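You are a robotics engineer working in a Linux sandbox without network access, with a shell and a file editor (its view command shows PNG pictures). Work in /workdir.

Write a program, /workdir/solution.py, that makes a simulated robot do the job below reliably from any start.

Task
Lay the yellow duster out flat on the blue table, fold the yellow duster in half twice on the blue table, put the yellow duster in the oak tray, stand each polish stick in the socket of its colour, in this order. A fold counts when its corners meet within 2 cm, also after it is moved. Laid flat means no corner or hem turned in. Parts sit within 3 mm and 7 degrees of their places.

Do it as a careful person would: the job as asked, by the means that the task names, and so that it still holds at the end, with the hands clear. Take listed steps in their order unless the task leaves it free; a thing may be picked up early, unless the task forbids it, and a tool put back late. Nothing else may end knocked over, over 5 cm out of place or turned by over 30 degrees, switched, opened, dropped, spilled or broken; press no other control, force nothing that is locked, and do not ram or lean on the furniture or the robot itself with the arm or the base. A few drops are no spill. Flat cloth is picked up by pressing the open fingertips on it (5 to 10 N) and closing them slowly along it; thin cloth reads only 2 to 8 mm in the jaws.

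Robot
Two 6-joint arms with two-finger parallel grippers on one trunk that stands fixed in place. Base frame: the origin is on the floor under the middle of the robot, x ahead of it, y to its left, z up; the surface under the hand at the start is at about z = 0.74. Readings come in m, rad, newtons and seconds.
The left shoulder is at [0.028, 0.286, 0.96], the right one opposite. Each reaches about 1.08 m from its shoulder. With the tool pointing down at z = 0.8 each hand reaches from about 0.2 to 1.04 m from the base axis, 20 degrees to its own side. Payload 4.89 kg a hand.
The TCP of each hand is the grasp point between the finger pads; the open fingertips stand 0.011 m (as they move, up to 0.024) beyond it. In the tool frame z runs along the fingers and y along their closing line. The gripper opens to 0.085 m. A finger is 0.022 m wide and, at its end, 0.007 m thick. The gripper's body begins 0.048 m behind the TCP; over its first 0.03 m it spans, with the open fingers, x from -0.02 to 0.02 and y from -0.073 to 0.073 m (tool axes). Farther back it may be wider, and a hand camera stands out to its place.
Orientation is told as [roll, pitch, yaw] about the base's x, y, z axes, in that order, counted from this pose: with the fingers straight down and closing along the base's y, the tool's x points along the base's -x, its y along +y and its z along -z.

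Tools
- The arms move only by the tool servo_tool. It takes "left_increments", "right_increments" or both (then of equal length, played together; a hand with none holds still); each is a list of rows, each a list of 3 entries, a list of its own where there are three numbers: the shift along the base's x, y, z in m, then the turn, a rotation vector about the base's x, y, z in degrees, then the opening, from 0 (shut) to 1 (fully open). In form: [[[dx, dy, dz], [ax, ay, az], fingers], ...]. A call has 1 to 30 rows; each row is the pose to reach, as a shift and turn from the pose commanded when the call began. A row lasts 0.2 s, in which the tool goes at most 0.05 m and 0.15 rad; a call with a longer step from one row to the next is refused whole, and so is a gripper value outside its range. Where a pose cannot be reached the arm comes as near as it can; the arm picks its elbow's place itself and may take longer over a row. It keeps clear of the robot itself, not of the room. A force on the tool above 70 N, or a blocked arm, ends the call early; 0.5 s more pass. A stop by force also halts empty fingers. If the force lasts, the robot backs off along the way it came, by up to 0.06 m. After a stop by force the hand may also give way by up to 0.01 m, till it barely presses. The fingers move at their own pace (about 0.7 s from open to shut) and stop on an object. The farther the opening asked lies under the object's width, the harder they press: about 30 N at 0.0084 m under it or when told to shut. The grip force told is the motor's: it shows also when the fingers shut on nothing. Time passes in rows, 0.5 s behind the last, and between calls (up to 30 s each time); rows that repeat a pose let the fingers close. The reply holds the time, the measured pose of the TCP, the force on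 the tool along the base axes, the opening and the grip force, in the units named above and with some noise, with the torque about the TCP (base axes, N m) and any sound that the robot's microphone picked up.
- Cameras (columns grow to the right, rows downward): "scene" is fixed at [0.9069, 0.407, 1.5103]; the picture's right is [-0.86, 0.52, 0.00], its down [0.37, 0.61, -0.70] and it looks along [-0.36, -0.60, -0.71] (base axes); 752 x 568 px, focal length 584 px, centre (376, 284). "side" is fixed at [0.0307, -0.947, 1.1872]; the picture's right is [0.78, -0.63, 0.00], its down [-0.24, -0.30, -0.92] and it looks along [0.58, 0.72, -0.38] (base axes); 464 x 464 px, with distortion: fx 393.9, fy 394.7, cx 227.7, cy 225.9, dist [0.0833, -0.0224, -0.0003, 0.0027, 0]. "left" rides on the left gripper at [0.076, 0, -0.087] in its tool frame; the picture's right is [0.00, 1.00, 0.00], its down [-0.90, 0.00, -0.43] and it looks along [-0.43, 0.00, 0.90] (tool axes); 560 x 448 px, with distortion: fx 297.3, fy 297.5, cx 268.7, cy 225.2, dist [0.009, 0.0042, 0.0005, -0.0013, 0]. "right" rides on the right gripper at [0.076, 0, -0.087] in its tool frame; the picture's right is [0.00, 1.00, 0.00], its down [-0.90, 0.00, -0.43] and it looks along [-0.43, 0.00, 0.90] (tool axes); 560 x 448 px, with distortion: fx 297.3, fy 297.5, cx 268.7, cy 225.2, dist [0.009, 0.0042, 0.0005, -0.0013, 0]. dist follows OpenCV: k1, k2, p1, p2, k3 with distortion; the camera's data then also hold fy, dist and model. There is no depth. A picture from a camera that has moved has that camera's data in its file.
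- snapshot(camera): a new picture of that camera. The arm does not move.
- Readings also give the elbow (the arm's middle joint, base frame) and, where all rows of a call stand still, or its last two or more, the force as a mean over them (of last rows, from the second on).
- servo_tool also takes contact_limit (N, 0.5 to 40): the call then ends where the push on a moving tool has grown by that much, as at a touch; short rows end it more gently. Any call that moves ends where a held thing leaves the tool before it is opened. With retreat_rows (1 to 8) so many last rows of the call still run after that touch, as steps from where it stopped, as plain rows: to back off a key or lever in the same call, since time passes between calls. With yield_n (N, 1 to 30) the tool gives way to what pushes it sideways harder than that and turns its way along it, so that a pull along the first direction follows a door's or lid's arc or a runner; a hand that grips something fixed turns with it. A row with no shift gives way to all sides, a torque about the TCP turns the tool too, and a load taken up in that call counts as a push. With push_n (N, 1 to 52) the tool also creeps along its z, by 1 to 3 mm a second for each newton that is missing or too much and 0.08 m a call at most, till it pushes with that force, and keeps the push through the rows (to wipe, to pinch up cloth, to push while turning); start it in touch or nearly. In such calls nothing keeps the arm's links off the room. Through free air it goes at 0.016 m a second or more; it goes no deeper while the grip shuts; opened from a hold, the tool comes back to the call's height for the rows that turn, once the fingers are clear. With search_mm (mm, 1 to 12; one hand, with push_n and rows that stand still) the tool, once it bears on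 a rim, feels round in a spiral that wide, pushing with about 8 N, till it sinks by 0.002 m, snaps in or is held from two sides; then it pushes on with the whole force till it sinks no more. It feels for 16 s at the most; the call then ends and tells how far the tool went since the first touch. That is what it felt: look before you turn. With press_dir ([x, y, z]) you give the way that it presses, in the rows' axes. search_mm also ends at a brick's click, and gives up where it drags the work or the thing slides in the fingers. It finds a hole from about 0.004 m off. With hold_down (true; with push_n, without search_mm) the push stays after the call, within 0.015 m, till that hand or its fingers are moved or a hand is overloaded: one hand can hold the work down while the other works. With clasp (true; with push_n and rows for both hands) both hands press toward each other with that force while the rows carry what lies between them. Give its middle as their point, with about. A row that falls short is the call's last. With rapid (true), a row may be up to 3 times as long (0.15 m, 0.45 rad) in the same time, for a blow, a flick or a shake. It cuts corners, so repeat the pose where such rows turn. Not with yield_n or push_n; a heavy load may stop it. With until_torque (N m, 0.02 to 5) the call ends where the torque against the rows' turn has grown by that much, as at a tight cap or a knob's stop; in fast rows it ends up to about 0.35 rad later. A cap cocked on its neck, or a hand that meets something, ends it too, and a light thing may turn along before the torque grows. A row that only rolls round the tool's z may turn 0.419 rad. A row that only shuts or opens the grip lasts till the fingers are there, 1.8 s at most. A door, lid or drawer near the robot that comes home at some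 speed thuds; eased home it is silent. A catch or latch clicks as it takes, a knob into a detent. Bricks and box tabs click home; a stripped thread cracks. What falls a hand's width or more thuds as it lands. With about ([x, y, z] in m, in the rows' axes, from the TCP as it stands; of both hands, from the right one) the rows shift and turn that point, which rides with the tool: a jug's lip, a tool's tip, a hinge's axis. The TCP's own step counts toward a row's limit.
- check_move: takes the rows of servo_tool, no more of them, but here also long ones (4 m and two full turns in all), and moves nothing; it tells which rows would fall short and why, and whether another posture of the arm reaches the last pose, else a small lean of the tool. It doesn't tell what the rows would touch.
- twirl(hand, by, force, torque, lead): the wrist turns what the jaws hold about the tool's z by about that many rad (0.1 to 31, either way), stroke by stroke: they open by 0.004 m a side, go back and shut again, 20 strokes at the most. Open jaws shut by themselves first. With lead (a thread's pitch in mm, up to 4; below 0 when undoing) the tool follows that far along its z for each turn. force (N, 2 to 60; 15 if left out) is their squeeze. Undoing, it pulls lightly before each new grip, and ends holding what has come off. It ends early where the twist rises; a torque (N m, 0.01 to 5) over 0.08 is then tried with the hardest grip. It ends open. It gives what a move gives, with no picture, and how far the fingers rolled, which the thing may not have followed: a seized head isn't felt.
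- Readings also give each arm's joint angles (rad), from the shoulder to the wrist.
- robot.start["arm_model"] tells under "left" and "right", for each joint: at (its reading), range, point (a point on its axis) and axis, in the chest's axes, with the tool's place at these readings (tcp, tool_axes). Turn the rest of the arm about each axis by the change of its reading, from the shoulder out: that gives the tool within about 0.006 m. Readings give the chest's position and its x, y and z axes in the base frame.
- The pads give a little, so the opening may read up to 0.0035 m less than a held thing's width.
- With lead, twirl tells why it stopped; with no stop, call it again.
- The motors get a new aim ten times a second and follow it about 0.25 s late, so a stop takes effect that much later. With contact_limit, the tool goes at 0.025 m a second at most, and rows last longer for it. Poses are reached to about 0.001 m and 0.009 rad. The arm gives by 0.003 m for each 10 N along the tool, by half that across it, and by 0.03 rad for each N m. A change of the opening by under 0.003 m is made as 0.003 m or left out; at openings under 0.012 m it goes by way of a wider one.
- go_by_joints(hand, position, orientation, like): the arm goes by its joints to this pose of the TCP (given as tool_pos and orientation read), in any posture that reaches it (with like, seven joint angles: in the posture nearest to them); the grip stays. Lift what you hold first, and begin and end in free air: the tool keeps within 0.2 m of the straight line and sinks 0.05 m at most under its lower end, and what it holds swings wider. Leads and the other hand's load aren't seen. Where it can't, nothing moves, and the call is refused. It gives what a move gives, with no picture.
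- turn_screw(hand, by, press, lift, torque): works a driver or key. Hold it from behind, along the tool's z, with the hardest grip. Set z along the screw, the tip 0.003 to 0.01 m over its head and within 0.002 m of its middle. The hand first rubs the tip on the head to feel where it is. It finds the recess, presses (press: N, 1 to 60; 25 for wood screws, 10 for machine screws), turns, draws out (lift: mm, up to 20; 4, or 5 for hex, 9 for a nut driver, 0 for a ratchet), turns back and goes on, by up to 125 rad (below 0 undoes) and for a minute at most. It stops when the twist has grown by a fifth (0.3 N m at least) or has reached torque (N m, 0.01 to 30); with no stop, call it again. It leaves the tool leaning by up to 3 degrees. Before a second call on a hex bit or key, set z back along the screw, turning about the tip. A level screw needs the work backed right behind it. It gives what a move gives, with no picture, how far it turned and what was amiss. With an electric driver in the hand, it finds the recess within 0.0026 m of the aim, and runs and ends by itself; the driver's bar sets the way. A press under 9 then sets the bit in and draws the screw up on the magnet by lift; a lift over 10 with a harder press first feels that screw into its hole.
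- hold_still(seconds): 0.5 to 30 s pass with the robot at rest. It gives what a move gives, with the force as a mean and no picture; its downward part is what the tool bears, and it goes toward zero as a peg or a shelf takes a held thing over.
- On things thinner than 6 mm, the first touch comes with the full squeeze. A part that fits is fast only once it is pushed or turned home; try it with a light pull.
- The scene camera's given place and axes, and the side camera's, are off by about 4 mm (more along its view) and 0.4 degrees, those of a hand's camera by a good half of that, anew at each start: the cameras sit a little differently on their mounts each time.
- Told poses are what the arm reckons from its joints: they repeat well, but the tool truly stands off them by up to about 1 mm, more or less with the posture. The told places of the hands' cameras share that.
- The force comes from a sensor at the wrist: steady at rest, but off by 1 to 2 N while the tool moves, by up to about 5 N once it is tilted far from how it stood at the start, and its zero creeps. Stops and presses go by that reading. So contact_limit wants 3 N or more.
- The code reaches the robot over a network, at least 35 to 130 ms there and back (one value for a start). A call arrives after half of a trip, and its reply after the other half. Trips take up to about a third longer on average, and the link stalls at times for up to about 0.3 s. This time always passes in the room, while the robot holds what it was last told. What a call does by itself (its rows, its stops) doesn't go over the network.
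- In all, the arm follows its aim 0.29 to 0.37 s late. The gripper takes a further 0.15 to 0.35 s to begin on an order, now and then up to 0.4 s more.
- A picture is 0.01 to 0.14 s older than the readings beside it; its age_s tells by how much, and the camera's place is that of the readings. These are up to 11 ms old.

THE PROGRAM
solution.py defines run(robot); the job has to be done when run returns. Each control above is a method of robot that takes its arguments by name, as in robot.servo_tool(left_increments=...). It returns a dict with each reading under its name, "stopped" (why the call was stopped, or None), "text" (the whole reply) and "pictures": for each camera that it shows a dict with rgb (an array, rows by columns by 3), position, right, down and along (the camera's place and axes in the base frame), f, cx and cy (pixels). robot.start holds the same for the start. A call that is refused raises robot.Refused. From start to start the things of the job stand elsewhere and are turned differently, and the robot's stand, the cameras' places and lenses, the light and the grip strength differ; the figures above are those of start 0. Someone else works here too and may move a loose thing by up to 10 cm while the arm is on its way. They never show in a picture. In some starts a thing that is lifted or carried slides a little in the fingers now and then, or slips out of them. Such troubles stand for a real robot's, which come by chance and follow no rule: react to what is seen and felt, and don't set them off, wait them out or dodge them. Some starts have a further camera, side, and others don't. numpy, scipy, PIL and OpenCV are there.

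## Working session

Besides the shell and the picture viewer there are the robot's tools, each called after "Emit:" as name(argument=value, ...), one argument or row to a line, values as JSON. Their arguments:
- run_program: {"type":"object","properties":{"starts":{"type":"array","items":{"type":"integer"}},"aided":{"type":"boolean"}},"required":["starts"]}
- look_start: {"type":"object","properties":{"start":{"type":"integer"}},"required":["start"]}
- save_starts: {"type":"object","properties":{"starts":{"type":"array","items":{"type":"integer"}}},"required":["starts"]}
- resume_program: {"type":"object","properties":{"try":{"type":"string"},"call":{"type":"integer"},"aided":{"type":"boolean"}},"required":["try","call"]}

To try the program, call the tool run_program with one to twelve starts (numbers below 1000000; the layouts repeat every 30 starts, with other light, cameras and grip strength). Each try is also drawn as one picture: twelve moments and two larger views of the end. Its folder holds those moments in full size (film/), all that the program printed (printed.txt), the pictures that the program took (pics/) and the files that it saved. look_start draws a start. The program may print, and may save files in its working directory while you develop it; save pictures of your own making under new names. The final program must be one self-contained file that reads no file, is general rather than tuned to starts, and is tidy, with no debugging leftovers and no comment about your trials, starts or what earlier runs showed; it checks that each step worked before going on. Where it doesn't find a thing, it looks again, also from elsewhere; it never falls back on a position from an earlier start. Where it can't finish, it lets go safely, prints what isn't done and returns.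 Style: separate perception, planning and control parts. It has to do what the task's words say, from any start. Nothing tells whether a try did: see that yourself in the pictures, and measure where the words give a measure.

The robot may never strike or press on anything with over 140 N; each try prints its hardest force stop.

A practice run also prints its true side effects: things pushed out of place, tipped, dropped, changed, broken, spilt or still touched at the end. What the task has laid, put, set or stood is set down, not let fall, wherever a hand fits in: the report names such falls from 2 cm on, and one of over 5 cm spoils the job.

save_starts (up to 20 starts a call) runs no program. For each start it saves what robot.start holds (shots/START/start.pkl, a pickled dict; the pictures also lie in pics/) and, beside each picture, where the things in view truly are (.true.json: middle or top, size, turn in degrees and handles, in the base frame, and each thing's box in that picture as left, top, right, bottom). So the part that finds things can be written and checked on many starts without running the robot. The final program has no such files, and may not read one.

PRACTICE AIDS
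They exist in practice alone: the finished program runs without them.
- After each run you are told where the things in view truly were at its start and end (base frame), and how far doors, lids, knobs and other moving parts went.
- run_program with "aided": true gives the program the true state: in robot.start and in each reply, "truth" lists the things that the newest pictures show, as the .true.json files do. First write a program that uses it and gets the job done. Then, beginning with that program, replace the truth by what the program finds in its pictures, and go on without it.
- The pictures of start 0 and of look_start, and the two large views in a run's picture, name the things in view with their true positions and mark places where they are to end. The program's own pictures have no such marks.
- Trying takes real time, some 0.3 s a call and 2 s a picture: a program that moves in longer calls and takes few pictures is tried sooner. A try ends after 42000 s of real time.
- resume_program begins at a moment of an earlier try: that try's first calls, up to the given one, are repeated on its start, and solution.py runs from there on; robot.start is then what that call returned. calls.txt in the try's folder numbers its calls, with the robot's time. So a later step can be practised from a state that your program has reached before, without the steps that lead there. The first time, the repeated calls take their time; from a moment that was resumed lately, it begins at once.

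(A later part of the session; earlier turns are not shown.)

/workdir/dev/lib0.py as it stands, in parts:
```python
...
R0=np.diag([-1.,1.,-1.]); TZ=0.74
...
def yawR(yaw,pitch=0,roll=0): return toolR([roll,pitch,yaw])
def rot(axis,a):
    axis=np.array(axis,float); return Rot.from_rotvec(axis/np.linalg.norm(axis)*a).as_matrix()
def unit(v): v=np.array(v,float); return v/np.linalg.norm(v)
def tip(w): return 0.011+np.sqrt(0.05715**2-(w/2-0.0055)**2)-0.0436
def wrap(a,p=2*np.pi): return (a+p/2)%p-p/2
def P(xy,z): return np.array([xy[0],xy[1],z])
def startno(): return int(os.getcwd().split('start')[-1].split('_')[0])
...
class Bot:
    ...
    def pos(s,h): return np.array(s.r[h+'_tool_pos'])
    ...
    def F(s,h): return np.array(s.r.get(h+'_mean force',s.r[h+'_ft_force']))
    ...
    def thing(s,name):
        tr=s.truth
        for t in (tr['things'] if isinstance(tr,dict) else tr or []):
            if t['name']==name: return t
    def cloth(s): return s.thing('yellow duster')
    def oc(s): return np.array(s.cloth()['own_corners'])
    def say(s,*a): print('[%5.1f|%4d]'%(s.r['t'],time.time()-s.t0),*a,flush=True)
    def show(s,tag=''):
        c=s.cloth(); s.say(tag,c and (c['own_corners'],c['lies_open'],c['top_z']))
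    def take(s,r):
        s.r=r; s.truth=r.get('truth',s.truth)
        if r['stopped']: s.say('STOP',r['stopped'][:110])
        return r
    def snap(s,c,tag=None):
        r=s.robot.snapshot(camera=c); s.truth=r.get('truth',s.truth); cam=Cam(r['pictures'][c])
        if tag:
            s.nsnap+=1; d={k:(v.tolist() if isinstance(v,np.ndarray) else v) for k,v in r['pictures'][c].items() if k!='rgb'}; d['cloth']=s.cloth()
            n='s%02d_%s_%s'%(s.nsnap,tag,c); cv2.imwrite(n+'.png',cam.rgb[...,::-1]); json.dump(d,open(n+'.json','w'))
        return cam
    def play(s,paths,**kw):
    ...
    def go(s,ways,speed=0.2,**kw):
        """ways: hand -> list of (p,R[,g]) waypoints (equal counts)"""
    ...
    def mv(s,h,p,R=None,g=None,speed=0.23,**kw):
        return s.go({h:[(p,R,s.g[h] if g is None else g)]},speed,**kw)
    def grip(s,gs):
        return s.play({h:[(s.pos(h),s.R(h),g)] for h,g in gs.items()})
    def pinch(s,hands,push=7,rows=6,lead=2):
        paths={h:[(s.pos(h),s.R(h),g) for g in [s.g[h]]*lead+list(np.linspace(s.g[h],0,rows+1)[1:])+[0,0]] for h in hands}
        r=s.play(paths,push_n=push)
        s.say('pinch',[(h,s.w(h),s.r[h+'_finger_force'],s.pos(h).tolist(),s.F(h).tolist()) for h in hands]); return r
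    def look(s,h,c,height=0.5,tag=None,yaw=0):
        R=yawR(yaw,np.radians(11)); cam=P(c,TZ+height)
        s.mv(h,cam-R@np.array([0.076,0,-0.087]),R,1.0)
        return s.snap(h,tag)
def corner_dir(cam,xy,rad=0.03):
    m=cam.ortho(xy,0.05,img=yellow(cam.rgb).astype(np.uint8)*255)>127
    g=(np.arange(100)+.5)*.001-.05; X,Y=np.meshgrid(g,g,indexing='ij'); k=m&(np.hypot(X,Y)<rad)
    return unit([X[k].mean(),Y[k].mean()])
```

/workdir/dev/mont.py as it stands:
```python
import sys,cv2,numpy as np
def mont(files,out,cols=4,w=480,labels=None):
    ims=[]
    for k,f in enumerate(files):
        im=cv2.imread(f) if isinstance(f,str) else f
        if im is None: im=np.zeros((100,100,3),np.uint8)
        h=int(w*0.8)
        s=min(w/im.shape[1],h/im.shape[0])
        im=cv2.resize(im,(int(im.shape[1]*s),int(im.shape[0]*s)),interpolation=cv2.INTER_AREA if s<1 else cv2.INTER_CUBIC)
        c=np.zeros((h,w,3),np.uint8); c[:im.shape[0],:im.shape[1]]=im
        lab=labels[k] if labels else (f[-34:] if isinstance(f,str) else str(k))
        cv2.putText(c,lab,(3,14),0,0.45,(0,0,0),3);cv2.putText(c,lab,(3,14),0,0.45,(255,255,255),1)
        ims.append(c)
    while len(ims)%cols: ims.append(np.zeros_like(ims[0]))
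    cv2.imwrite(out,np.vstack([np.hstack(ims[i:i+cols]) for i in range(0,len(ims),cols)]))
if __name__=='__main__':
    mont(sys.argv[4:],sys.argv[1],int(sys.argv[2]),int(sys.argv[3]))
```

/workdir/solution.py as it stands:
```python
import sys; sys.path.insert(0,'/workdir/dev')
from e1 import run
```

Emit:
run_program(
  starts=[0,30,60,90],
  aided=true,
)

```text
start 0: the program crashed; ended at 30 s after 17 calls; force stops 0; side effects: duster is still touched; picture: runs/004_start0/film.png
truly, at the start (base frame, m): yellow duster middle [0.487, -0.053, 0.76], its own corners [[0.517, 0.044, 0.742], [0.574, -0.115, 0.741], [0.405, -0.068, 0.77], [0.454, 0.042, 0.741]], 35% lying open; blue table top [0.698, -0.255, 0.74], turned -90.0 degrees; duster tray top [0.517, -0.584, 0.745], turned -97.0 degrees; red polish stick middle [0.795, 0.106, 0.77], turned 141.0 degrees; white polish stick middle [0.885, -0.003, 0.77], turned 74.0 degrees; green polish stick middle [0.699, 0.087, 0.77], turned -125.0 degrees; blue polish stick middle [0.632, 0.179, 0.77], turned -30.0 degrees; polish stick stand middle [0.688, -0.545, 0.754], turned -90.0 degrees; oak tray middle [0.517, -0.584, 0.754], turned -97.0 degrees
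truly, at the end (base frame, m): yellow duster middle [0.57, -0.159, 0.995], its own corners [[0.538, -0.092, 0.957], [0.596, -0.194, 0.802], [0.548, -0.088, 0.924], [0.566, -0.158, 1.17]], 17% lying open; blue table top [0.698, -0.255, 0.74], turned -90.0 degrees; duster tray top [0.517, -0.584, 0.745], turned -97.0 degrees; red polish stick middle [0.795, 0.106, 0.77], turned 141.0 degrees; white polish stick middle [0.885, -0.003, 0.77], turned 74.0 degrees; green polish stick middle [0.699, 0.087, 0.77], turned -125.0 degrees; blue polish stick middle [0.632, 0.179, 0.77], turned -30.0 degrees; oak tray middle [0.517, -0.584, 0.754], turned -97.0 degrees; polish stick stand middle [0.688, -0.545, 0.754], turned -90.0 degrees
ear posture reaches the last pose from here)', 'truth': [{'name': 'yellow duster', 'centre': [0.571, -0.051, 1.003], 'corners': [[0.492, -0.052, 0.916], [0.505, -0.115, 0.895], [0.641, -0.067, 0.866], [0.634, 0.012, 0.933]], 'top_z': 1.201, 'own_corners': [[0.538, 0.014, 0.962], [0.6, -0.097, 0.813], [0.548, 0.015, 0.928], [0.567, -0.04, 1.178]], 'lies_open': 0.18}, {'name': 'blue table', 'top': [0.698, -0.255, 0.74], 'size': [1.21, 0.68], 'yaw': -90.0}, {'name': 'duster tray', 'top': [0.517, -0.584, 0.745], 'size': [0.21, 0.21], 'yaw': -97.0}, {'name': 'red polish stick', 'centre': [0.795, 0.106, 0.77], 'size': [0.026, 0.026, 0.06], 'yaw': 141.0, 'tilt': 0, 'foot_top_z': [0.74, 0.8]}, {'name': 'white polish stick', 'centre': [0.885, -0.003, 0.77], 'size': [0.026, 0.026, 0.06], 'yaw': 74.0, 'tilt': 0, 'foot_top_z': [0.74, 0.8]}, {'name': 'green polish stick', 'centre': [0.699, 0.087, 0.77], 'size': [0.026, 0.026, 0.06], 'yaw': -125.0, 'tilt': 0, 'foot_top_z': [0.74, 0.8]}, {'name': 'blue polish stick', 'centre': [0.632, 0.179, 0.77], 'size': [0.026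, 0.026, 0.06], 'yaw': -30.0, 'tilt': 0, 'foot_top_z': [0.74, 0.8]}, {'name': 'oak tray', 'centre': [0.517, -0.584, 0.754], 'size': [0.22, 0.22, 0.028], 'yaw': -97.0, 'tilt': 0, 'foot_top_z': [0.74, 0.768]}, {'name': 'polish stick stand', 'centre': [0.688, -0.545, 0.754], 'size': [0.194, 0.048, 0.028], 'yaw': -90.0, 'tilt': 0, 'foot_top_z': [0.74, 0.768]}], 'pictures': {}}
Traceback (most recent call last):
  File "/workdir/dev/e1.py", line 19, in run
    b.go({'left':[([0.55,-0.38,1.2],R0),([0.55,-0.38,1.13],R0),([0.55,-0.05,0.80],R0),([0.55,0.02,0.775],R0)]},0.15);b.show('laid');b.snap('scene','laid')
    ~~~~^^^^^^^^^^^^^^^^^^^^^^^^^^^^^^^^^^^^^^^^^^^^^^^^^^^^^^^^^^^^^^^^^^^^^^^^^^^^^^^^^^^^^^^^^^^^^^^^^^^^^^^^^^^^
  File "/workdir/dev/lib0.py", line 92, in go
    return s.play(paths,**kw)
           ~~~~~~^^^^^^^^^^^^
  File "/workdir/dev/lib0.py", line 76, in play
    r=s.take(s.robot.servo_tool(**a,**kw))
             ~~~~~~~~~~~~~~~~~~^^^^^^^^^^
Refused: row 1 steps farther than a row can; nothing moved

start 30: the program crashed; ended at 30 s after 17 calls; force stops 0; side effects: none; picture: runs/004_start30/film.png
truly, at the start (base frame, m): yellow duster middle [0.487, -0.053, 0.76], its own corners [[0.517, 0.044, 0.742], [0.574, -0.115, 0.741], [0.405, -0.068, 0.77], [0.454, 0.042, 0.741]], 35% lying open; blue table top [0.698, -0.255, 0.74], turned -90.0 degrees; duster tray top [0.517, -0.584, 0.745], turned -97.0 degrees; red polish stick middle [0.795, 0.106, 0.77], turned 141.0 degrees; white polish stick middle [0.885, -0.003, 0.77], turned 74.0 degrees; green polish stick middle [0.699, 0.087, 0.77], turned -125.0 degrees; blue polish stick middle [0.632, 0.179, 0.77], turned -30.0 degrees; polish stick stand middle [0.688, -0.545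, 0.754], turned -90.0 degrees; oak tray middle [0.517, -0.584, 0.754], turned -97.0 degrees
truly, at the end (base frame, m): yellow duster middle [0.487, -0.052, 0.759], its own corners [[0.517, 0.044, 0.743], [0.574, -0.115, 0.741], [0.397, -0.069, 0.748], [0.456, 0.045, 0.742]], 36% lying open; blue table top [0.698, -0.255, 0.74], turned -90.0 degrees; duster tray top [0.517, -0.584, 0.745], turned -97.0 degrees; red polish stick middle [0.795, 0.106, 0.77], turned 141.0 degrees; white polish stick middle [0.885, -0.003, 0.77], turned 74.0 degrees; green polish stick middle [0.699, 0.087, 0.77], turned -125.0 degrees; blue polish stick middle [0.632, 0.179, 0.77], turned -30.0 degrees; oak tray middle [0.517, -0.584, 0.754], turned -97.0 degrees; polish stick stand middle [0.688, -0.545, 0.754], turned -90.0 degrees
r posture reaches the last pose from here)', 'truth': [{'name': 'yellow duster', 'centre': [0.487, -0.052, 0.759], 'corners': [[0.359, -0.105, 0.744], [0.574, -0.115, 0.741], [0.578, 0.005, 0.741], [0.456, 0.045, 0.742]], 'top_z': 0.807, 'own_corners': [[0.517, 0.044, 0.743], [0.574, -0.115, 0.741], [0.397, -0.069, 0.748], [0.456, 0.045, 0.742]], 'lies_open': 0.36}, {'name': 'blue table', 'top': [0.698, -0.255, 0.74], 'size': [1.21, 0.68], 'yaw': -90.0}, {'name': 'duster tray', 'top': [0.517, -0.584, 0.745], 'size': [0.21, 0.21], 'yaw': -97.0}, {'name': 'red polish stick', 'centre': [0.795, 0.106, 0.77], 'size': [0.026, 0.026, 0.06], 'yaw': 141.0, 'tilt': 0, 'foot_top_z': [0.74, 0.8]}, {'name': 'white polish stick', 'centre': [0.885, -0.003, 0.77], 'size': [0.026, 0.026, 0.06], 'yaw': 74.0, 'tilt': 0, 'foot_top_z': [0.74, 0.8]}, {'name': 'green polish stick', 'centre': [0.699, 0.087, 0.77], 'size': [0.026, 0.026, 0.06], 'yaw': -125.0, 'tilt': 0, 'foot_top_z':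 [0.74, 0.8]}, {'name': 'blue polish stick', 'centre': [0.632, 0.179, 0.77], 'size': [0.026, 0.026, 0.06], 'yaw': -30.0, 'tilt': 0, 'foot_top_z': [0.74, 0.8]}, {'name': 'oak tray', 'centre': [0.517, -0.584, 0.754], 'size': [0.22, 0.22, 0.028], 'yaw': -97.0, 'tilt': 0, 'foot_top_z': [0.74, 0.768]}, {'name': 'polish stick stand', 'centre': [0.688, -0.545, 0.754], 'size': [0.194, 0.048, 0.028], 'yaw': -90.0, 'tilt': 0, 'foot_top_z': [0.74, 0.768]}], 'pictures': {}}
Traceback (most recent call last):
  File "/workdir/dev/e1.py", line 19, in run
    b.go({'left':[([0.55,-0.38,1.2],R0),([0.55,-0.38,1.13],R0),([0.55,-0.05,0.80],R0),([0.55,0.02,0.775],R0)]},0.15);b.show('laid');b.snap('scene','laid')
    ~~~~^^^^^^^^^^^^^^^^^^^^^^^^^^^^^^^^^^^^^^^^^^^^^^^^^^^^^^^^^^^^^^^^^^^^^^^^^^^^^^^^^^^^^^^^^^^^^^^^^^^^^^^^^^^^
  File "/workdir/dev/lib0.py", line 92, in go
    return s.play(paths,**kw)
           ~~~~~~^^^^^^^^^^^^
  File "/workdir/dev/lib0.py", line 76, in play
    r=s.take(s.robot.servo_tool(**a,**kw))
             ~~~~~~~~~~~~~~~~~~^^^^^^^^^^
Refused: row 1 steps farther than a row can; nothing moved

start 60: the program crashed; ended at 26 s after 17 calls; force stops 0; side effects: duster is still touched; picture: runs/004_start60/film.png
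truly, at the start (base frame, m): yellow duster middle [0.487, -0.053, 0.76], its own corners [[0.517, 0.044, 0.742], [0.574, -0.115, 0.741], [0.405, -0.068, 0.77], [0.454, 0.042, 0.741]], 35% lying open; blue table top [0.698, -0.255, 0.74], turned -90.0 degrees; duster tray top [0.517, -0.584, 0.745], turned -97.0 degrees; red polish stick middle [0.795, 0.106, 0.77], turned 141.0 degrees; white polish stick middle [0.885, -0.003, 0.77], turned 74.0 degrees; green polish stick middle [0.699, 0.087, 0.77], turned -125.0 degrees; blue polish stick middle [0.632, 0.179, 0.77], turned -30.0 degrees; polish stick stand middle [0.688, -0.545, 0.754], turned -90.0 degrees; oak tray middle [0.517, -0.584, 0.754], turned -97.0 degrees
truly, at the end (base frame, m): yellow duster middle [0.553, -0.153, 1.006], its own corners [[0.576, -0.088, 0.959], [0.55, -0.16, 0.81], [0.508, -0.202, 0.948], [0.552, -0.158, 1.176]], 16% lying open; blue table top [0.698, -0.255, 0.74], turned -90.0 degrees; duster tray top [0.517, -0.584, 0.745], turned -97.0 degrees; red polish stick middle [0.795, 0.106, 0.77], turned 141.0 degrees; white polish stick middle [0.885, -0.003, 0.77], turned 74.0 degrees; green polish stick middle [0.699, 0.087, 0.77], turned -125.0 degrees; blue polish stick middle [0.632, 0.179, 0.77], turned -30.0 degrees; oak tray middle [0.517, -0.584, 0.754], turned -97.0 degrees; polish stick stand middle [0.688, -0.545, 0.754], turned -90.0 degrees
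posture reaches the last pose from here)', 'truth': [{'name': 'yellow duster', 'centre': [0.555, -0.049, 1.014], 'corners': [[0.462, -0.006, 0.928], [0.516, -0.102, 0.959], [0.651, -0.059, 0.927], [0.635, -0.02, 0.947]], 'top_z': 1.206, 'own_corners': [[0.573, 0.012, 0.963], [0.555, -0.066, 0.818], [0.516, -0.102, 0.959], [0.553, -0.043, 1.184]], 'lies_open': 0.15}, {'name': 'blue table', 'top': [0.698, -0.255, 0.74], 'size': [1.21, 0.68], 'yaw': -90.0}, {'name': 'duster tray', 'top': [0.517, -0.584, 0.745], 'size': [0.21, 0.21], 'yaw': -97.0}, {'name': 'red polish stick', 'centre': [0.795, 0.106, 0.77], 'size': [0.026, 0.026, 0.06], 'yaw': 141.0, 'tilt': 0, 'foot_top_z': [0.74, 0.8]}, {'name': 'white polish stick', 'centre': [0.885, -0.003, 0.77], 'size': [0.026, 0.026, 0.06], 'yaw': 74.0, 'tilt': 0, 'foot_top_z': [0.74, 0.8]}, {'name': 'green polish stick', 'centre': [0.699, 0.087, 0.77], 'size': [0.026, 0.026, 0.06], 'yaw': -125.0, 'tilt': 0, 'foot_top_z': [0.74, 0.8]}, {'name': 'blue polish stick', 'centre': [0.632, 0.179, 0.77], 'size': [0.026, 0.026, 0.06], 'yaw': -30.0, 'tilt': 0, 'foot_top_z': [0.74, 0.8]}, {'name': 'oak tray', 'centre': [0.517, -0.584, 0.754], 'size': [0.22, 0.22, 0.028], 'yaw': -97.0, 'tilt': 0, 'foot_top_z': [0.74, 0.768]}, {'name': 'polish stick stand', 'centre': [0.688, -0.545, 0.754], 'size': [0.194, 0.048, 0.028], 'yaw': -90.0, 'tilt': 0, 'foot_top_z': [0.74, 0.768]}], 'pictures': {}}
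Traceback (most recent call last):
  File "/workdir/dev/e1.py", line 19, in run
    b.go({'left':[([0.55,-0.38,1.2],R0),([0.55,-0.38,1.13],R0),([0.55,-0.05,0.80],R0),([0.55,0.02,0.775],R0)]},0.15);b.show('laid');b.snap('scene','laid')
    ~~~~^^^^^^^^^^^^^^^^^^^^^^^^^^^^^^^^^^^^^^^^^^^^^^^^^^^^^^^^^^^^^^^^^^^^^^^^^^^^^^^^^^^^^^^^^^^^^^^^^^^^^^^^^^^^
  File "/workdir/dev/lib0.py", line 92, in go
    return s.play(paths,**kw)
           ~~~~~~^^^^^^^^^^^^
  File "/workdir/dev/lib0.py", line 76, in play
    r=s.take(s.robot.servo_tool(**a,**kw))
             ~~~~~~~~~~~~~~~~~~^^^^^^^^^^
Refused: row 1 steps farther than a row can; nothing moved

start 90: the program crashed; ended at 31 s after 17 calls; force stops 0; side effects: none; picture: runs/004_start90/film.png
truly, at the start (base frame, m): yellow duster middle [0.487, -0.053, 0.76], its own corners [[0.517, 0.044, 0.742], [0.574, -0.115, 0.741], [0.405, -0.068, 0.77], [0.454, 0.042, 0.741]], 35% lying open; blue table top [0.698, -0.255, 0.74], turned -90.0 degrees; duster tray top [0.517, -0.585, 0.745], turned -97.0 degrees; red polish stick middle [0.795, 0.106, 0.77], turned 141.0 degrees; white polish stick middle [0.885, -0.004, 0.77], turned 74.0 degrees; green polish stick middle [0.699, 0.087, 0.77], turned -125.0 degrees; blue polish stick middle [0.632, 0.178, 0.77], turned -30.0 degrees; polish stick stand middle [0.688, -0.545, 0.754], turned -90.0 degrees; oak tray middle [0.517, -0.585, 0.754], turned -97.0 degrees
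truly, at the end (base frame, m): yellow duster middle [0.488, -0.052, 0.758], its own corners [[0.519, 0.046, 0.743], [0.574, -0.116, 0.741], [0.399, -0.065, 0.746], [0.479, 0.044, 0.741]], 35% lying open; blue table top [0.698, -0.255, 0.74], turned -90.0 degrees; duster tray top [0.517, -0.585, 0.745], turned -97.0 degrees; red polish stick middle [0.795, 0.106, 0.77], turned 141.0 degrees; white polish stick middle [0.885, -0.004, 0.77], turned 74.0 degrees; green polish stick middle [0.699, 0.087, 0.77], turned -125.0 degrees; blue polish stick middle [0.632, 0.178, 0.77], turned -30.0 degrees; oak tray middle [0.517, -0.585, 0.754], turned -97.0 degrees; polish stick stand middle [0.688, -0.545, 0.754], turned -90.0 degrees
ar posture reaches the last pose from here)', 'truth': [{'name': 'yellow duster', 'centre': [0.488, -0.052, 0.758], 'corners': [[0.364, -0.103, 0.761], [0.574, -0.116, 0.741], [0.567, 0.02, 0.743], [0.437, 0.014, 0.741]], 'top_z': 0.806, 'own_corners': [[0.519, 0.046, 0.743], [0.574, -0.116, 0.741], [0.399, -0.065, 0.746], [0.479, 0.044, 0.741]], 'lies_open': 0.35}, {'name': 'blue table', 'top': [0.698, -0.255, 0.74], 'size': [1.21, 0.68], 'yaw': -90.0}, {'name': 'duster tray', 'top': [0.517, -0.585, 0.745], 'size': [0.21, 0.21], 'yaw': -97.0}, {'name': 'red polish stick', 'centre': [0.795, 0.106, 0.77], 'size': [0.026, 0.026, 0.06], 'yaw': 141.0, 'tilt': 0, 'foot_top_z': [0.74, 0.8]}, {'name': 'white polish stick', 'centre': [0.885, -0.004, 0.77], 'size': [0.026, 0.026, 0.06], 'yaw': 74.0, 'tilt': 0, 'foot_top_z': [0.74, 0.8]}, {'name': 'green polish stick', 'centre': [0.699, 0.087, 0.77], 'size': [0.026, 0.026, 0.06], 'yaw': -125.0, 'tilt': 0, 'foot_top_z': [0.74, 0.8]}, {'name': 'blue polish stick', 'centre': [0.632, 0.178, 0.77], 'size': [0.026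, 0.026, 0.06], 'yaw': -30.0, 'tilt': 0, 'foot_top_z': [0.74, 0.8]}, {'name': 'oak tray', 'centre': [0.517, -0.585, 0.754], 'size': [0.22, 0.22, 0.028], 'yaw': -97.0, 'tilt': 0, 'foot_top_z': [0.74, 0.768]}, {'name': 'polish stick stand', 'centre': [0.688, -0.545, 0.754], 'size': [0.194, 0.048, 0.028], 'yaw': -90.0, 'tilt': 0, 'foot_top_z': [0.74, 0.768]}], 'pictures': {}}
Traceback (most recent call last):
  File "/workdir/dev/e1.py", line 19, in run
    b.go({'left':[([0.55,-0.38,1.2],R0),([0.55,-0.38,1.13],R0),([0.55,-0.05,0.80],R0),([0.55,0.02,0.775],R0)]},0.15);b.show('laid');b.snap('scene','laid')
    ~~~~^^^^^^^^^^^^^^^^^^^^^^^^^^^^^^^^^^^^^^^^^^^^^^^^^^^^^^^^^^^^^^^^^^^^^^^^^^^^^^^^^^^^^^^^^^^^^^^^^^^^^^^^^^^^
  File "/workdir/dev/lib0.py", line 92, in go
    return s.play(paths,**kw)
           ~~~~~~^^^^^^^^^^^^
  File "/workdir/dev/lib0.py", line 76, in play
    r=s.take(s.robot.servo_tool(**a,**kw))
             ~~~~~~~~~~~~~~~~~~^^^^^^^^^^
Refused: row 1 steps farther than a row can; nothing moved
```

```bash
cd /workdir; ls runs; for d in $(ls -d runs/* | tail -4); do echo $d; cut -c1-330 $d/printed.txt; done
```

```text
003_start0
004_start0
004_start30
004_start60
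004_start90
runs/004_start0
[  4.4|   6] [0.454 0.042] [ 0.13906455 -0.99028332]
[ 14.7|  52] pinch [('left', 0.0021, 9.9, [0.4574, 0.0175, 0.7657], [0.17, -0.27, 6.76])]
[ 17.3|  66] lift ([[0.518, 0.045, 0.743], [0.574, -0.115, 0.741], [0.396, -0.067, 0.745], [0.463, 0.036, 0.788]], 0.36, 0.807)
[ 21.0|  82] hang ([[0.544, 0.009, 0.958], [0.606, -0.125, 0.818], [0.555, 0.009, 0.926], [0.568, -0.041, 1.178]], 0.2, 1.2)
[ 21.0|  82] 0.0015 [-0.4  0.5 -1.2]
[ 24.3|  95] hang ([[0.538, 0.015, 0.962], [0.6, -0.097, 0.813], [0.548, 0.017, 0.928], [0.568, -0.04, 1.178]], 0.18, 1.201)
{'stopped': None, 'text': 'right hand would fall short: row 2 (row 2: joint 3 at its end (1 is at the shoulder); short by 0.249 m and 0.0 rad; no clear posture reaches the last pose from here)', 'right hand would fall short': 'row 2 (row 2: joint 3 at its end (1 is at the shoulder); short by 0.249 m and 0.0 rad; no clear posture
Traceback (most recent call last):
  File "/workdir/dev/e1.py", line 19, in run
    b.go({'left':[([0.55,-0.38,1.2],R0),([0.55,-0.38,1.13],R0),([0.55,-0.05,0.80],R0),([0.55,0.02,0.775],R0)]},0.15);b.show('laid');b.snap('scene','laid')
    ~~~~^^^^^^^^^^^^^^^^^^^^^^^^^^^^^^^^^^^^^^^^^^^^^^^^^^^^^^^^^^^^^^^^^^^^^^^^^^^^^^^^^^^^^^^^^^^^^^^^^^^^^^^^^^^^
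  File "/workdir/dev/lib0.py", line 92, in go
    return s.play(paths,**kw)
           ~~~~~~^^^^^^^^^^^^
  File "/workdir/dev/lib0.py", line 76, in play
    r=s.take(s.robot.servo_tool(**a,**kw))
             ~~~~~~~~~~~~~~~~~~^^^^^^^^^^
Refused: row 1 steps farther than a row can; nothing moved
runs/004_start30
[  3.5|   4] [0.454 0.042] [ 0.29469802 -0.95559043]
[ 15.0|  42] pinch [('left', 0.0, 2.0, [0.4618, 0.0194, 0.7657], [-0.47, 0.69, 6.73])]
[ 16.9|  50] lift ([[0.517, 0.044, 0.743], [0.574, -0.115, 0.741], [0.397, -0.069, 0.748], [0.456, 0.045, 0.742]], 0.36, 0.807)
[ 20.9|  58] hang ([[0.517, 0.044, 0.743], [0.574, -0.115, 0.741], [0.397, -0.069, 0.748], [0.456, 0.045, 0.742]], 0.36, 0.807)
[ 20.9|  58] 0.0 [-0.1  0.2 -0.9]
[ 24.3|  64] hang ([[0.517, 0.044, 0.743], [0.574, -0.115, 0.741], [0.397, -0.069, 0.748], [0.456, 0.045, 0.742]], 0.36, 0.807)
{'stopped': None, 'text': 'right hand would fall short: row 2 (row 2: joint 3 at its end (1 is at the shoulder); short by 0.249 m and 0.0 rad; no clear posture reaches the last pose from here)', 'right hand would fall short': 'row 2 (row 2: joint 3 at its end (1 is at the shoulder); short by 0.249 m and 0.0 rad; no clear posture
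Traceback (most recent call last):
  File "/workdir/dev/e1.py", line 19, in run
    b.go({'left':[([0.55,-0.38,1.2],R0),([0.55,-0.38,1.13],R0),([0.55,-0.05,0.80],R0),([0.55,0.02,0.775],R0)]},0.15);b.show('laid');b.snap('scene','laid')
    ~~~~^^^^^^^^^^^^^^^^^^^^^^^^^^^^^^^^^^^^^^^^^^^^^^^^^^^^^^^^^^^^^^^^^^^^^^^^^^^^^^^^^^^^^^^^^^^^^^^^^^^^^^^^^^^^
  File "/workdir/dev/lib0.py", line 92, in go
    return s.play(paths,**kw)
           ~~~~~~^^^^^^^^^^^^
  File "/workdir/dev/lib0.py", line 76, in play
    r=s.take(s.robot.servo_tool(**a,**kw))
             ~~~~~~~~~~~~~~~~~~^^^^^^^^^^
Refused: row 1 steps farther than a row can; nothing moved
runs/004_start60
[  3.7|   5] [0.454 0.042] [ 0.20119971 -0.97955024]
[ 11.0|  36] pinch [('left', 0.0021, 44.3, [0.4612, 0.0136, 0.7662], [0.09, -0.85, 6.66])]
[ 12.7|  48] lift ([[0.52, 0.048, 0.743], [0.574, -0.115, 0.741], [0.394, -0.067, 0.743], [0.46, 0.021, 0.791]], 0.37, 0.814)
[ 16.6|  68] hang ([[0.585, 0.01, 0.961], [0.557, -0.066, 0.818], [0.544, -0.094, 0.961], [0.553, -0.043, 1.184]], 0.14, 1.206)
[ 16.6|  68] 0.0021 [-0.6  0.2 -0.4]
[ 20.0|  87] hang ([[0.572, 0.011, 0.963], [0.556, -0.066, 0.818], [0.515, -0.102, 0.959], [0.553, -0.043, 1.184]], 0.15, 1.206)
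{'stopped': None, 'text': 'right hand would fall short: row 2 (row 2: joint 3 at its end (1 is at the shoulder); short by 0.249 m and 0.0 rad; no clear posture reaches the last pose from here)', 'right hand would fall short': 'row 2 (row 2: joint 3 at its end (1 is at the shoulder); short by 0.249 m and 0.0 rad; no clear posture
Traceback (most recent call last):
  File "/workdir/dev/e1.py", line 19, in run
    b.go({'left':[([0.55,-0.38,1.2],R0),([0.55,-0.38,1.13],R0),([0.55,-0.05,0.80],R0),([0.55,0.02,0.775],R0)]},0.15);b.show('laid');b.snap('scene','laid')
    ~~~~^^^^^^^^^^^^^^^^^^^^^^^^^^^^^^^^^^^^^^^^^^^^^^^^^^^^^^^^^^^^^^^^^^^^^^^^^^^^^^^^^^^^^^^^^^^^^^^^^^^^^^^^^^^^
  File "/workdir/dev/lib0.py", line 92, in go
    return s.play(paths,**kw)
           ~~~~~~^^^^^^^^^^^^
  File "/workdir/dev/lib0.py", line 76, in play
    r=s.take(s.robot.servo_tool(**a,**kw))
             ~~~~~~~~~~~~~~~~~~^^^^^^^^^^
Refused: row 1 steps farther than a row can; nothing moved
runs/004_start90
[  3.5|   4] [0.454 0.042] [ 0.30729857 -0.95161315]
[ 15.7|  61] pinch [('left', 0.0049, 2.7, [0.4634, 0.0146, 0.7662], [-0.38, -0.13, 6.93])]
[ 17.2|  69] STOP stopped in row 4 (left hand): the held thing left the tool; the commanded pose is now the measured one
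[ 17.2|  70] lift ([[0.519, 0.046, 0.743], [0.574, -0.116, 0.741], [0.399, -0.065, 0.746], [0.479, 0.044, 0.741]], 0.35, 0.806)
[ 21.6|  77] hang ([[0.519, 0.046, 0.743], [0.574, -0.116, 0.741], [0.399, -0.065, 0.746], [0.479, 0.044, 0.741]], 0.35, 0.806)
[ 21.6|  77] 0.0 [-0.3  0.1  0.1]
[ 25.0|  83] hang ([[0.519, 0.046, 0.743], [0.574, -0.116, 0.741], [0.399, -0.065, 0.746], [0.479, 0.044, 0.741]], 0.35, 0.806)
{'stopped': None, 'text': 'right hand would fall short: row 2 (row 2: joint 3 at its end (1 is at the shoulder); short by 0.248 m and 0.0 rad; no clear posture reaches the last pose from here)', 'right hand would fall short': 'row 2 (row 2: joint 3 at its end (1 is at the shoulder); short by 0.248 m and 0.0 rad; no clear posture
Traceback (most recent call last):
  File "/workdir/dev/e1.py", line 19, in run
    b.go({'left':[([0.55,-0.38,1.2],R0),([0.55,-0.38,1.13],R0),([0.55,-0.05,0.80],R0),([0.55,0.02,0.775],R0)]},0.15);b.show('laid');b.snap('scene','laid')
    ~~~~^^^^^^^^^^^^^^^^^^^^^^^^^^^^^^^^^^^^^^^^^^^^^^^^^^^^^^^^^^^^^^^^^^^^^^^^^^^^^^^^^^^^^^^^^^^^^^^^^^^^^^^^^^^^
  File "/workdir/dev/lib0.py", line 92, in go
    return s.play(paths,**kw)
           ~~~~~~^^^^^^^^^^^^
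  File "/workdir/dev/lib0.py", line 76, in play
    r=s.take(s.robot.servo_tool(**a,**kw))
             ~~~~~~~~~~~~~~~~~~^^^^^^^^^^
Refused: row 1 steps farther than a row can; nothing moved
```

```bash
cd /workdir; python3 dev/mont.py v/a.jpg 5 384 $(for s in 0 30 60 90; do ls runs/004_start$s/s0[2-6]*.png; done)
```

```text
(no output)
```

View /workdir/v/a.jpg

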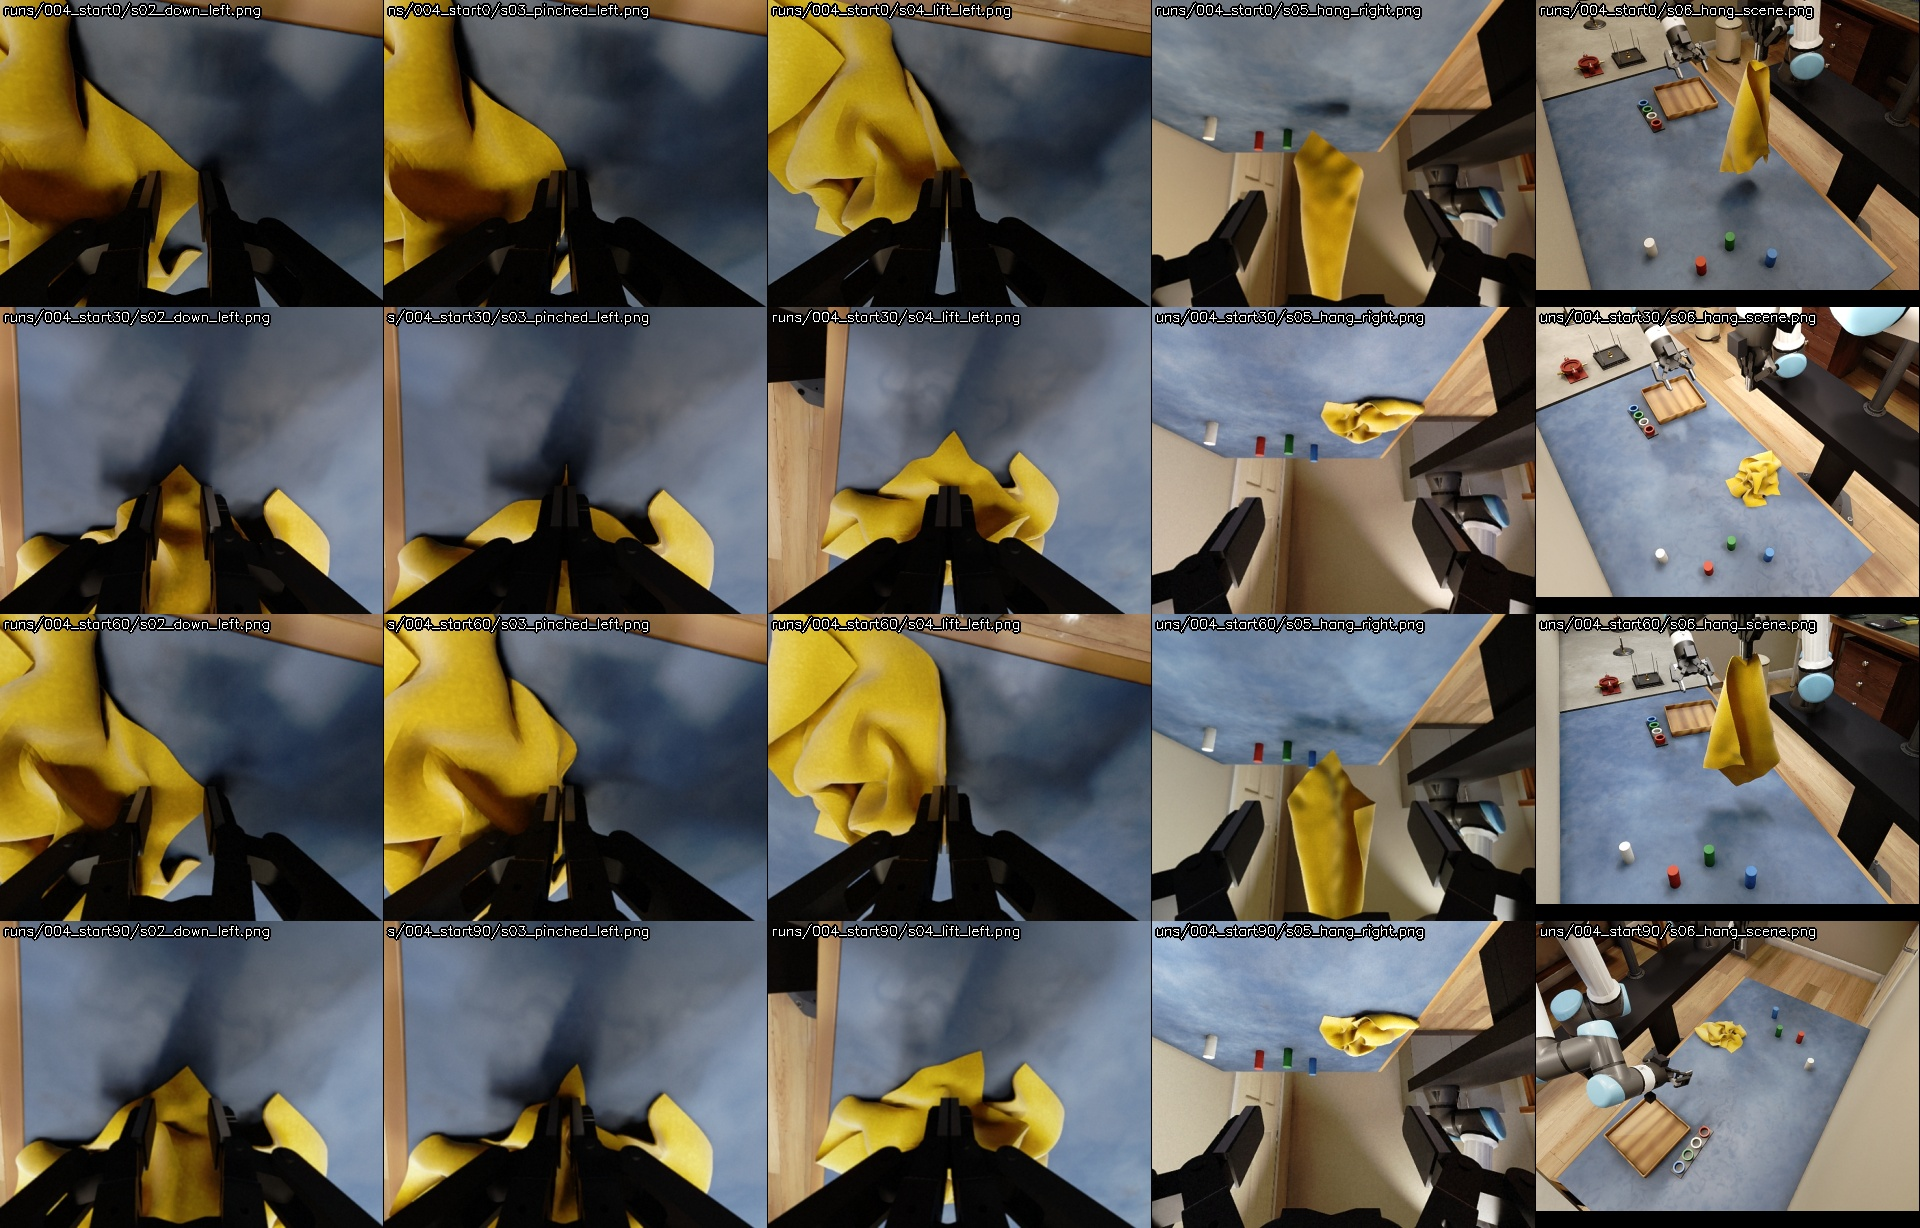

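```bash
cd /workdir
cat >> dev/lib0.py <<'E'

LOG=open('log.txt','a') if 'runs' in os.getcwd() else None
def _say(s,*a):
    print('[%5.1f|%4d]'%(s.r['t'],time.time()-s.t0),*[np.round(x,3).tolist() if isinstance(x,(np.ndarray,float)) else x for x in a],file=LOG,flush=True)
Bot.say=_say
def guarded(f):
    def run(robot):
        import traceback
        try: f(robot)
        except Exception: print(traceback.format_exc()[-700:],file=LOG,flush=True)
    return run
BASE={'left':np.array([0.06,0.42,0.96]),'right':np.array([0.06,-0.42,0.96])}; OFF={'left':-0.134,'right':0.134}
def margin(h,p,R):
    a=R[:,2]; W=np.array(p)-0.242*a-BASE[h]; r=np.hypot(W[0],W[1])
    if r<0.2: return -1
    pan=np.arctan2(W[1],W[0])-np.arcsin(OFF[h]/r); e=np.array([np.cos(pan),np.sin(pan),0]); n=np.array([-e[1],e[0],0])
    m=np.cross(a,n); sn=np.linalg.norm(m); m/=sn; Q=W-0.1*m
    d=np.hypot(Q@e,Q[2]); return min(0.817-d,d-0.22,sn-0.3)
def lean(h,tp,R,w=0.0,need=0.02,axis=None,most=70):
    """pose with the fingertips at tp, leaning out as little as needed"""
    if axis is None:
        e=unit(P(np.array(tp)-BASE[h],0)); axes=[np.array([e[1],-e[0],0])]
    else: axes=[axis,-axis]
    for t in range(0,most+1):
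        for ax in axes:
            Rt=rot(ax,np.radians(t))@R; p=np.array(tp)-tip(w)*Rt[:,2]
            if margin(h,p,Rt)>need: return p,Rt
    return None
def _pinch(s,hands,push=7):
    w0=min(s.g[h] for h in hands)*0.085
    steps=[w for w in np.arange(w0-0.007,0.0125,-0.007)]
    paths={h:[(s.pos(h),s.R(h),g) for g in [s.g[h]]*3+[w/0.085 for w in steps]+[0,0,0]] for h in hands}
    s.play(paths,push_n=push)
    for i in range(3):
        if all(s.r[h+'_finger_force']>15 for h in hands): break
        s.take(s.robot.hold_still(seconds=0.5))
    s.say('pinch',i,[(h,s.w(h),s.r[h+'_finger_force'],s.pos(h).tolist(),s.F(h).tolist()) for h in hands])
Bot.pinch=_pinch
def _tips(s,ways,speed=0.15,**kw):
    """ways: hand -> [(tip point, yaw)], sampled finely and leaned as needed"""
    n=len(next(iter(ways.values()))); out={h:[] for h in ways}
    for h,w in ways.items():
        for q,yaw in w:
            out[h].append(lean(h,q,yawR(yaw)))
    return s.go(out,speed,**kw)
Bot.tips=_tips
def yaw_of(R): return np.arctan2(-R[1,0],-R[0,0])
def _park(s,h): s.go({h:[(P(s.pos(h),max(s.pos(h)[2],0.95)),None),([0.42,0.55 if h=='left' else -0.55,1.1],R0)]},0.23)
Bot.park=_park
def _look(s,h,c,height=0.5,tag=None,yaw=0):
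    for t in range(11,60,2):
        e=unit(P(np.array(c)[:2]-BASE[h][:2],0)); R=rot([e[1],-e[0],0],np.radians(t-11))@yawR(yaw,np.radians(11))
        d=R@unit([-0.195,0,0.98]); p=P(c,TZ)-d*height-R@np.array([0.076,0,-0.087])
        if margin(h,p,R)>0.02: break
    s.mv(h,p,R,1.0); return s.snap(h,tag)
Bot.look=_look
def clear_sticks(b):
    tb=np.array(b.thing('blue table')['top']); k=0
    st=[b.thing(c+' polish stick') for c in('red','white','green','blue')]
    st=[np.array(t['centre']) for t in st if t]; st.sort(key=lambda p:-p[1])
    for p in st:
        dst=np.array([tb[0]-0.28+0.07*k,tb[1]+0.565]); k+=1
        e=p[:2]-BASE['left'][:2]; yaw=np.arctan2(e[1],e[0])
        r=lean('left',P(p,0.772),yawR(yaw),0.026)
        if r is None: continue
        q,R=r; off=q-P(p,0); up=np.array([0,0,0.075]); Rz=rot([0,0,1],-yaw)
        b.go({'left':[(q+up,R,0.55),(q,R,0.55)]},0.23); b.grip({'left':0})
        d=P(dst,0)+Rz@off
        b.go({'left':[(q+up,R),(d+up,Rz@R),(d+[0,0,0.001],Rz@R)]},0.23); b.grip({'left':0.55}); b.mv('left',d+up)
E
cat > dev/e2.py <<'E'
from lib0 import *
@guarded
def run(robot):
    b=Bot(robot); n=startno(); b.park('right'); b.snap('scene')
    tb=np.array(b.thing('blue table')['top']); tr=np.array(b.thing('oak tray')['centre'])
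    clear_sticks(b); b.snap('scene'); b.say('CLEARED')
    c=np.array(b.cloth()['centre'])
    C=np.array([tb[0]-0.11,max(tr[1]+0.36,min(0,tb[1]+0.2))]); b.say('C',C)
    cam=b.look('left',c,0.35,'top'); b.show('start')
    k=b.oc()[1][:2]; u=corner_dir(cam,k); w=0.03
    q=k+u*(0.008+w/2); yaw=wrap(np.arctan2(u[1],u[0])-np.pi/2,np.pi); R=yawR(yaw)
    b.go({'left':[(P(q,0.85),R,w/0.085),(P(q,TZ+tip(w)+0.002),R)]})
    b.pinch(['left']); b.snap('left','pinched')
    d=unit([0.0,1.0]) ; s0=C-d*0.17
    y2=wrap(np.arctan2(-d[1],-d[0])-np.arctan2(u[1],u[0])+yaw); b.say('yaw',yaw,y2)
    if abs(y2)>2.2: y2=wrap(y2,np.pi)
    b.tips({'left':[(P(q,0.85),yaw),(P(c,1.17),yaw),(P(s0,1.17),y2)]}); b.show('hang'); b.snap('scene','hang')
    b.tips({'left':[(P(s0+d*t,1.14-t),y2) for t in np.linspace(0,0.39,8)]},0.12); b.show('laid')
    cam=b.look('right',C-d*0.05,0.45,'held'); b.park('right')
    b.grip({'left':0.4}); b.mv('left',b.pos('left')+[0,0,0.06]); b.look('left',C,0.5,'end'); b.show('end')
E
sed -i 's/e1/e2/' solution.py
```

```text
(no output)
```

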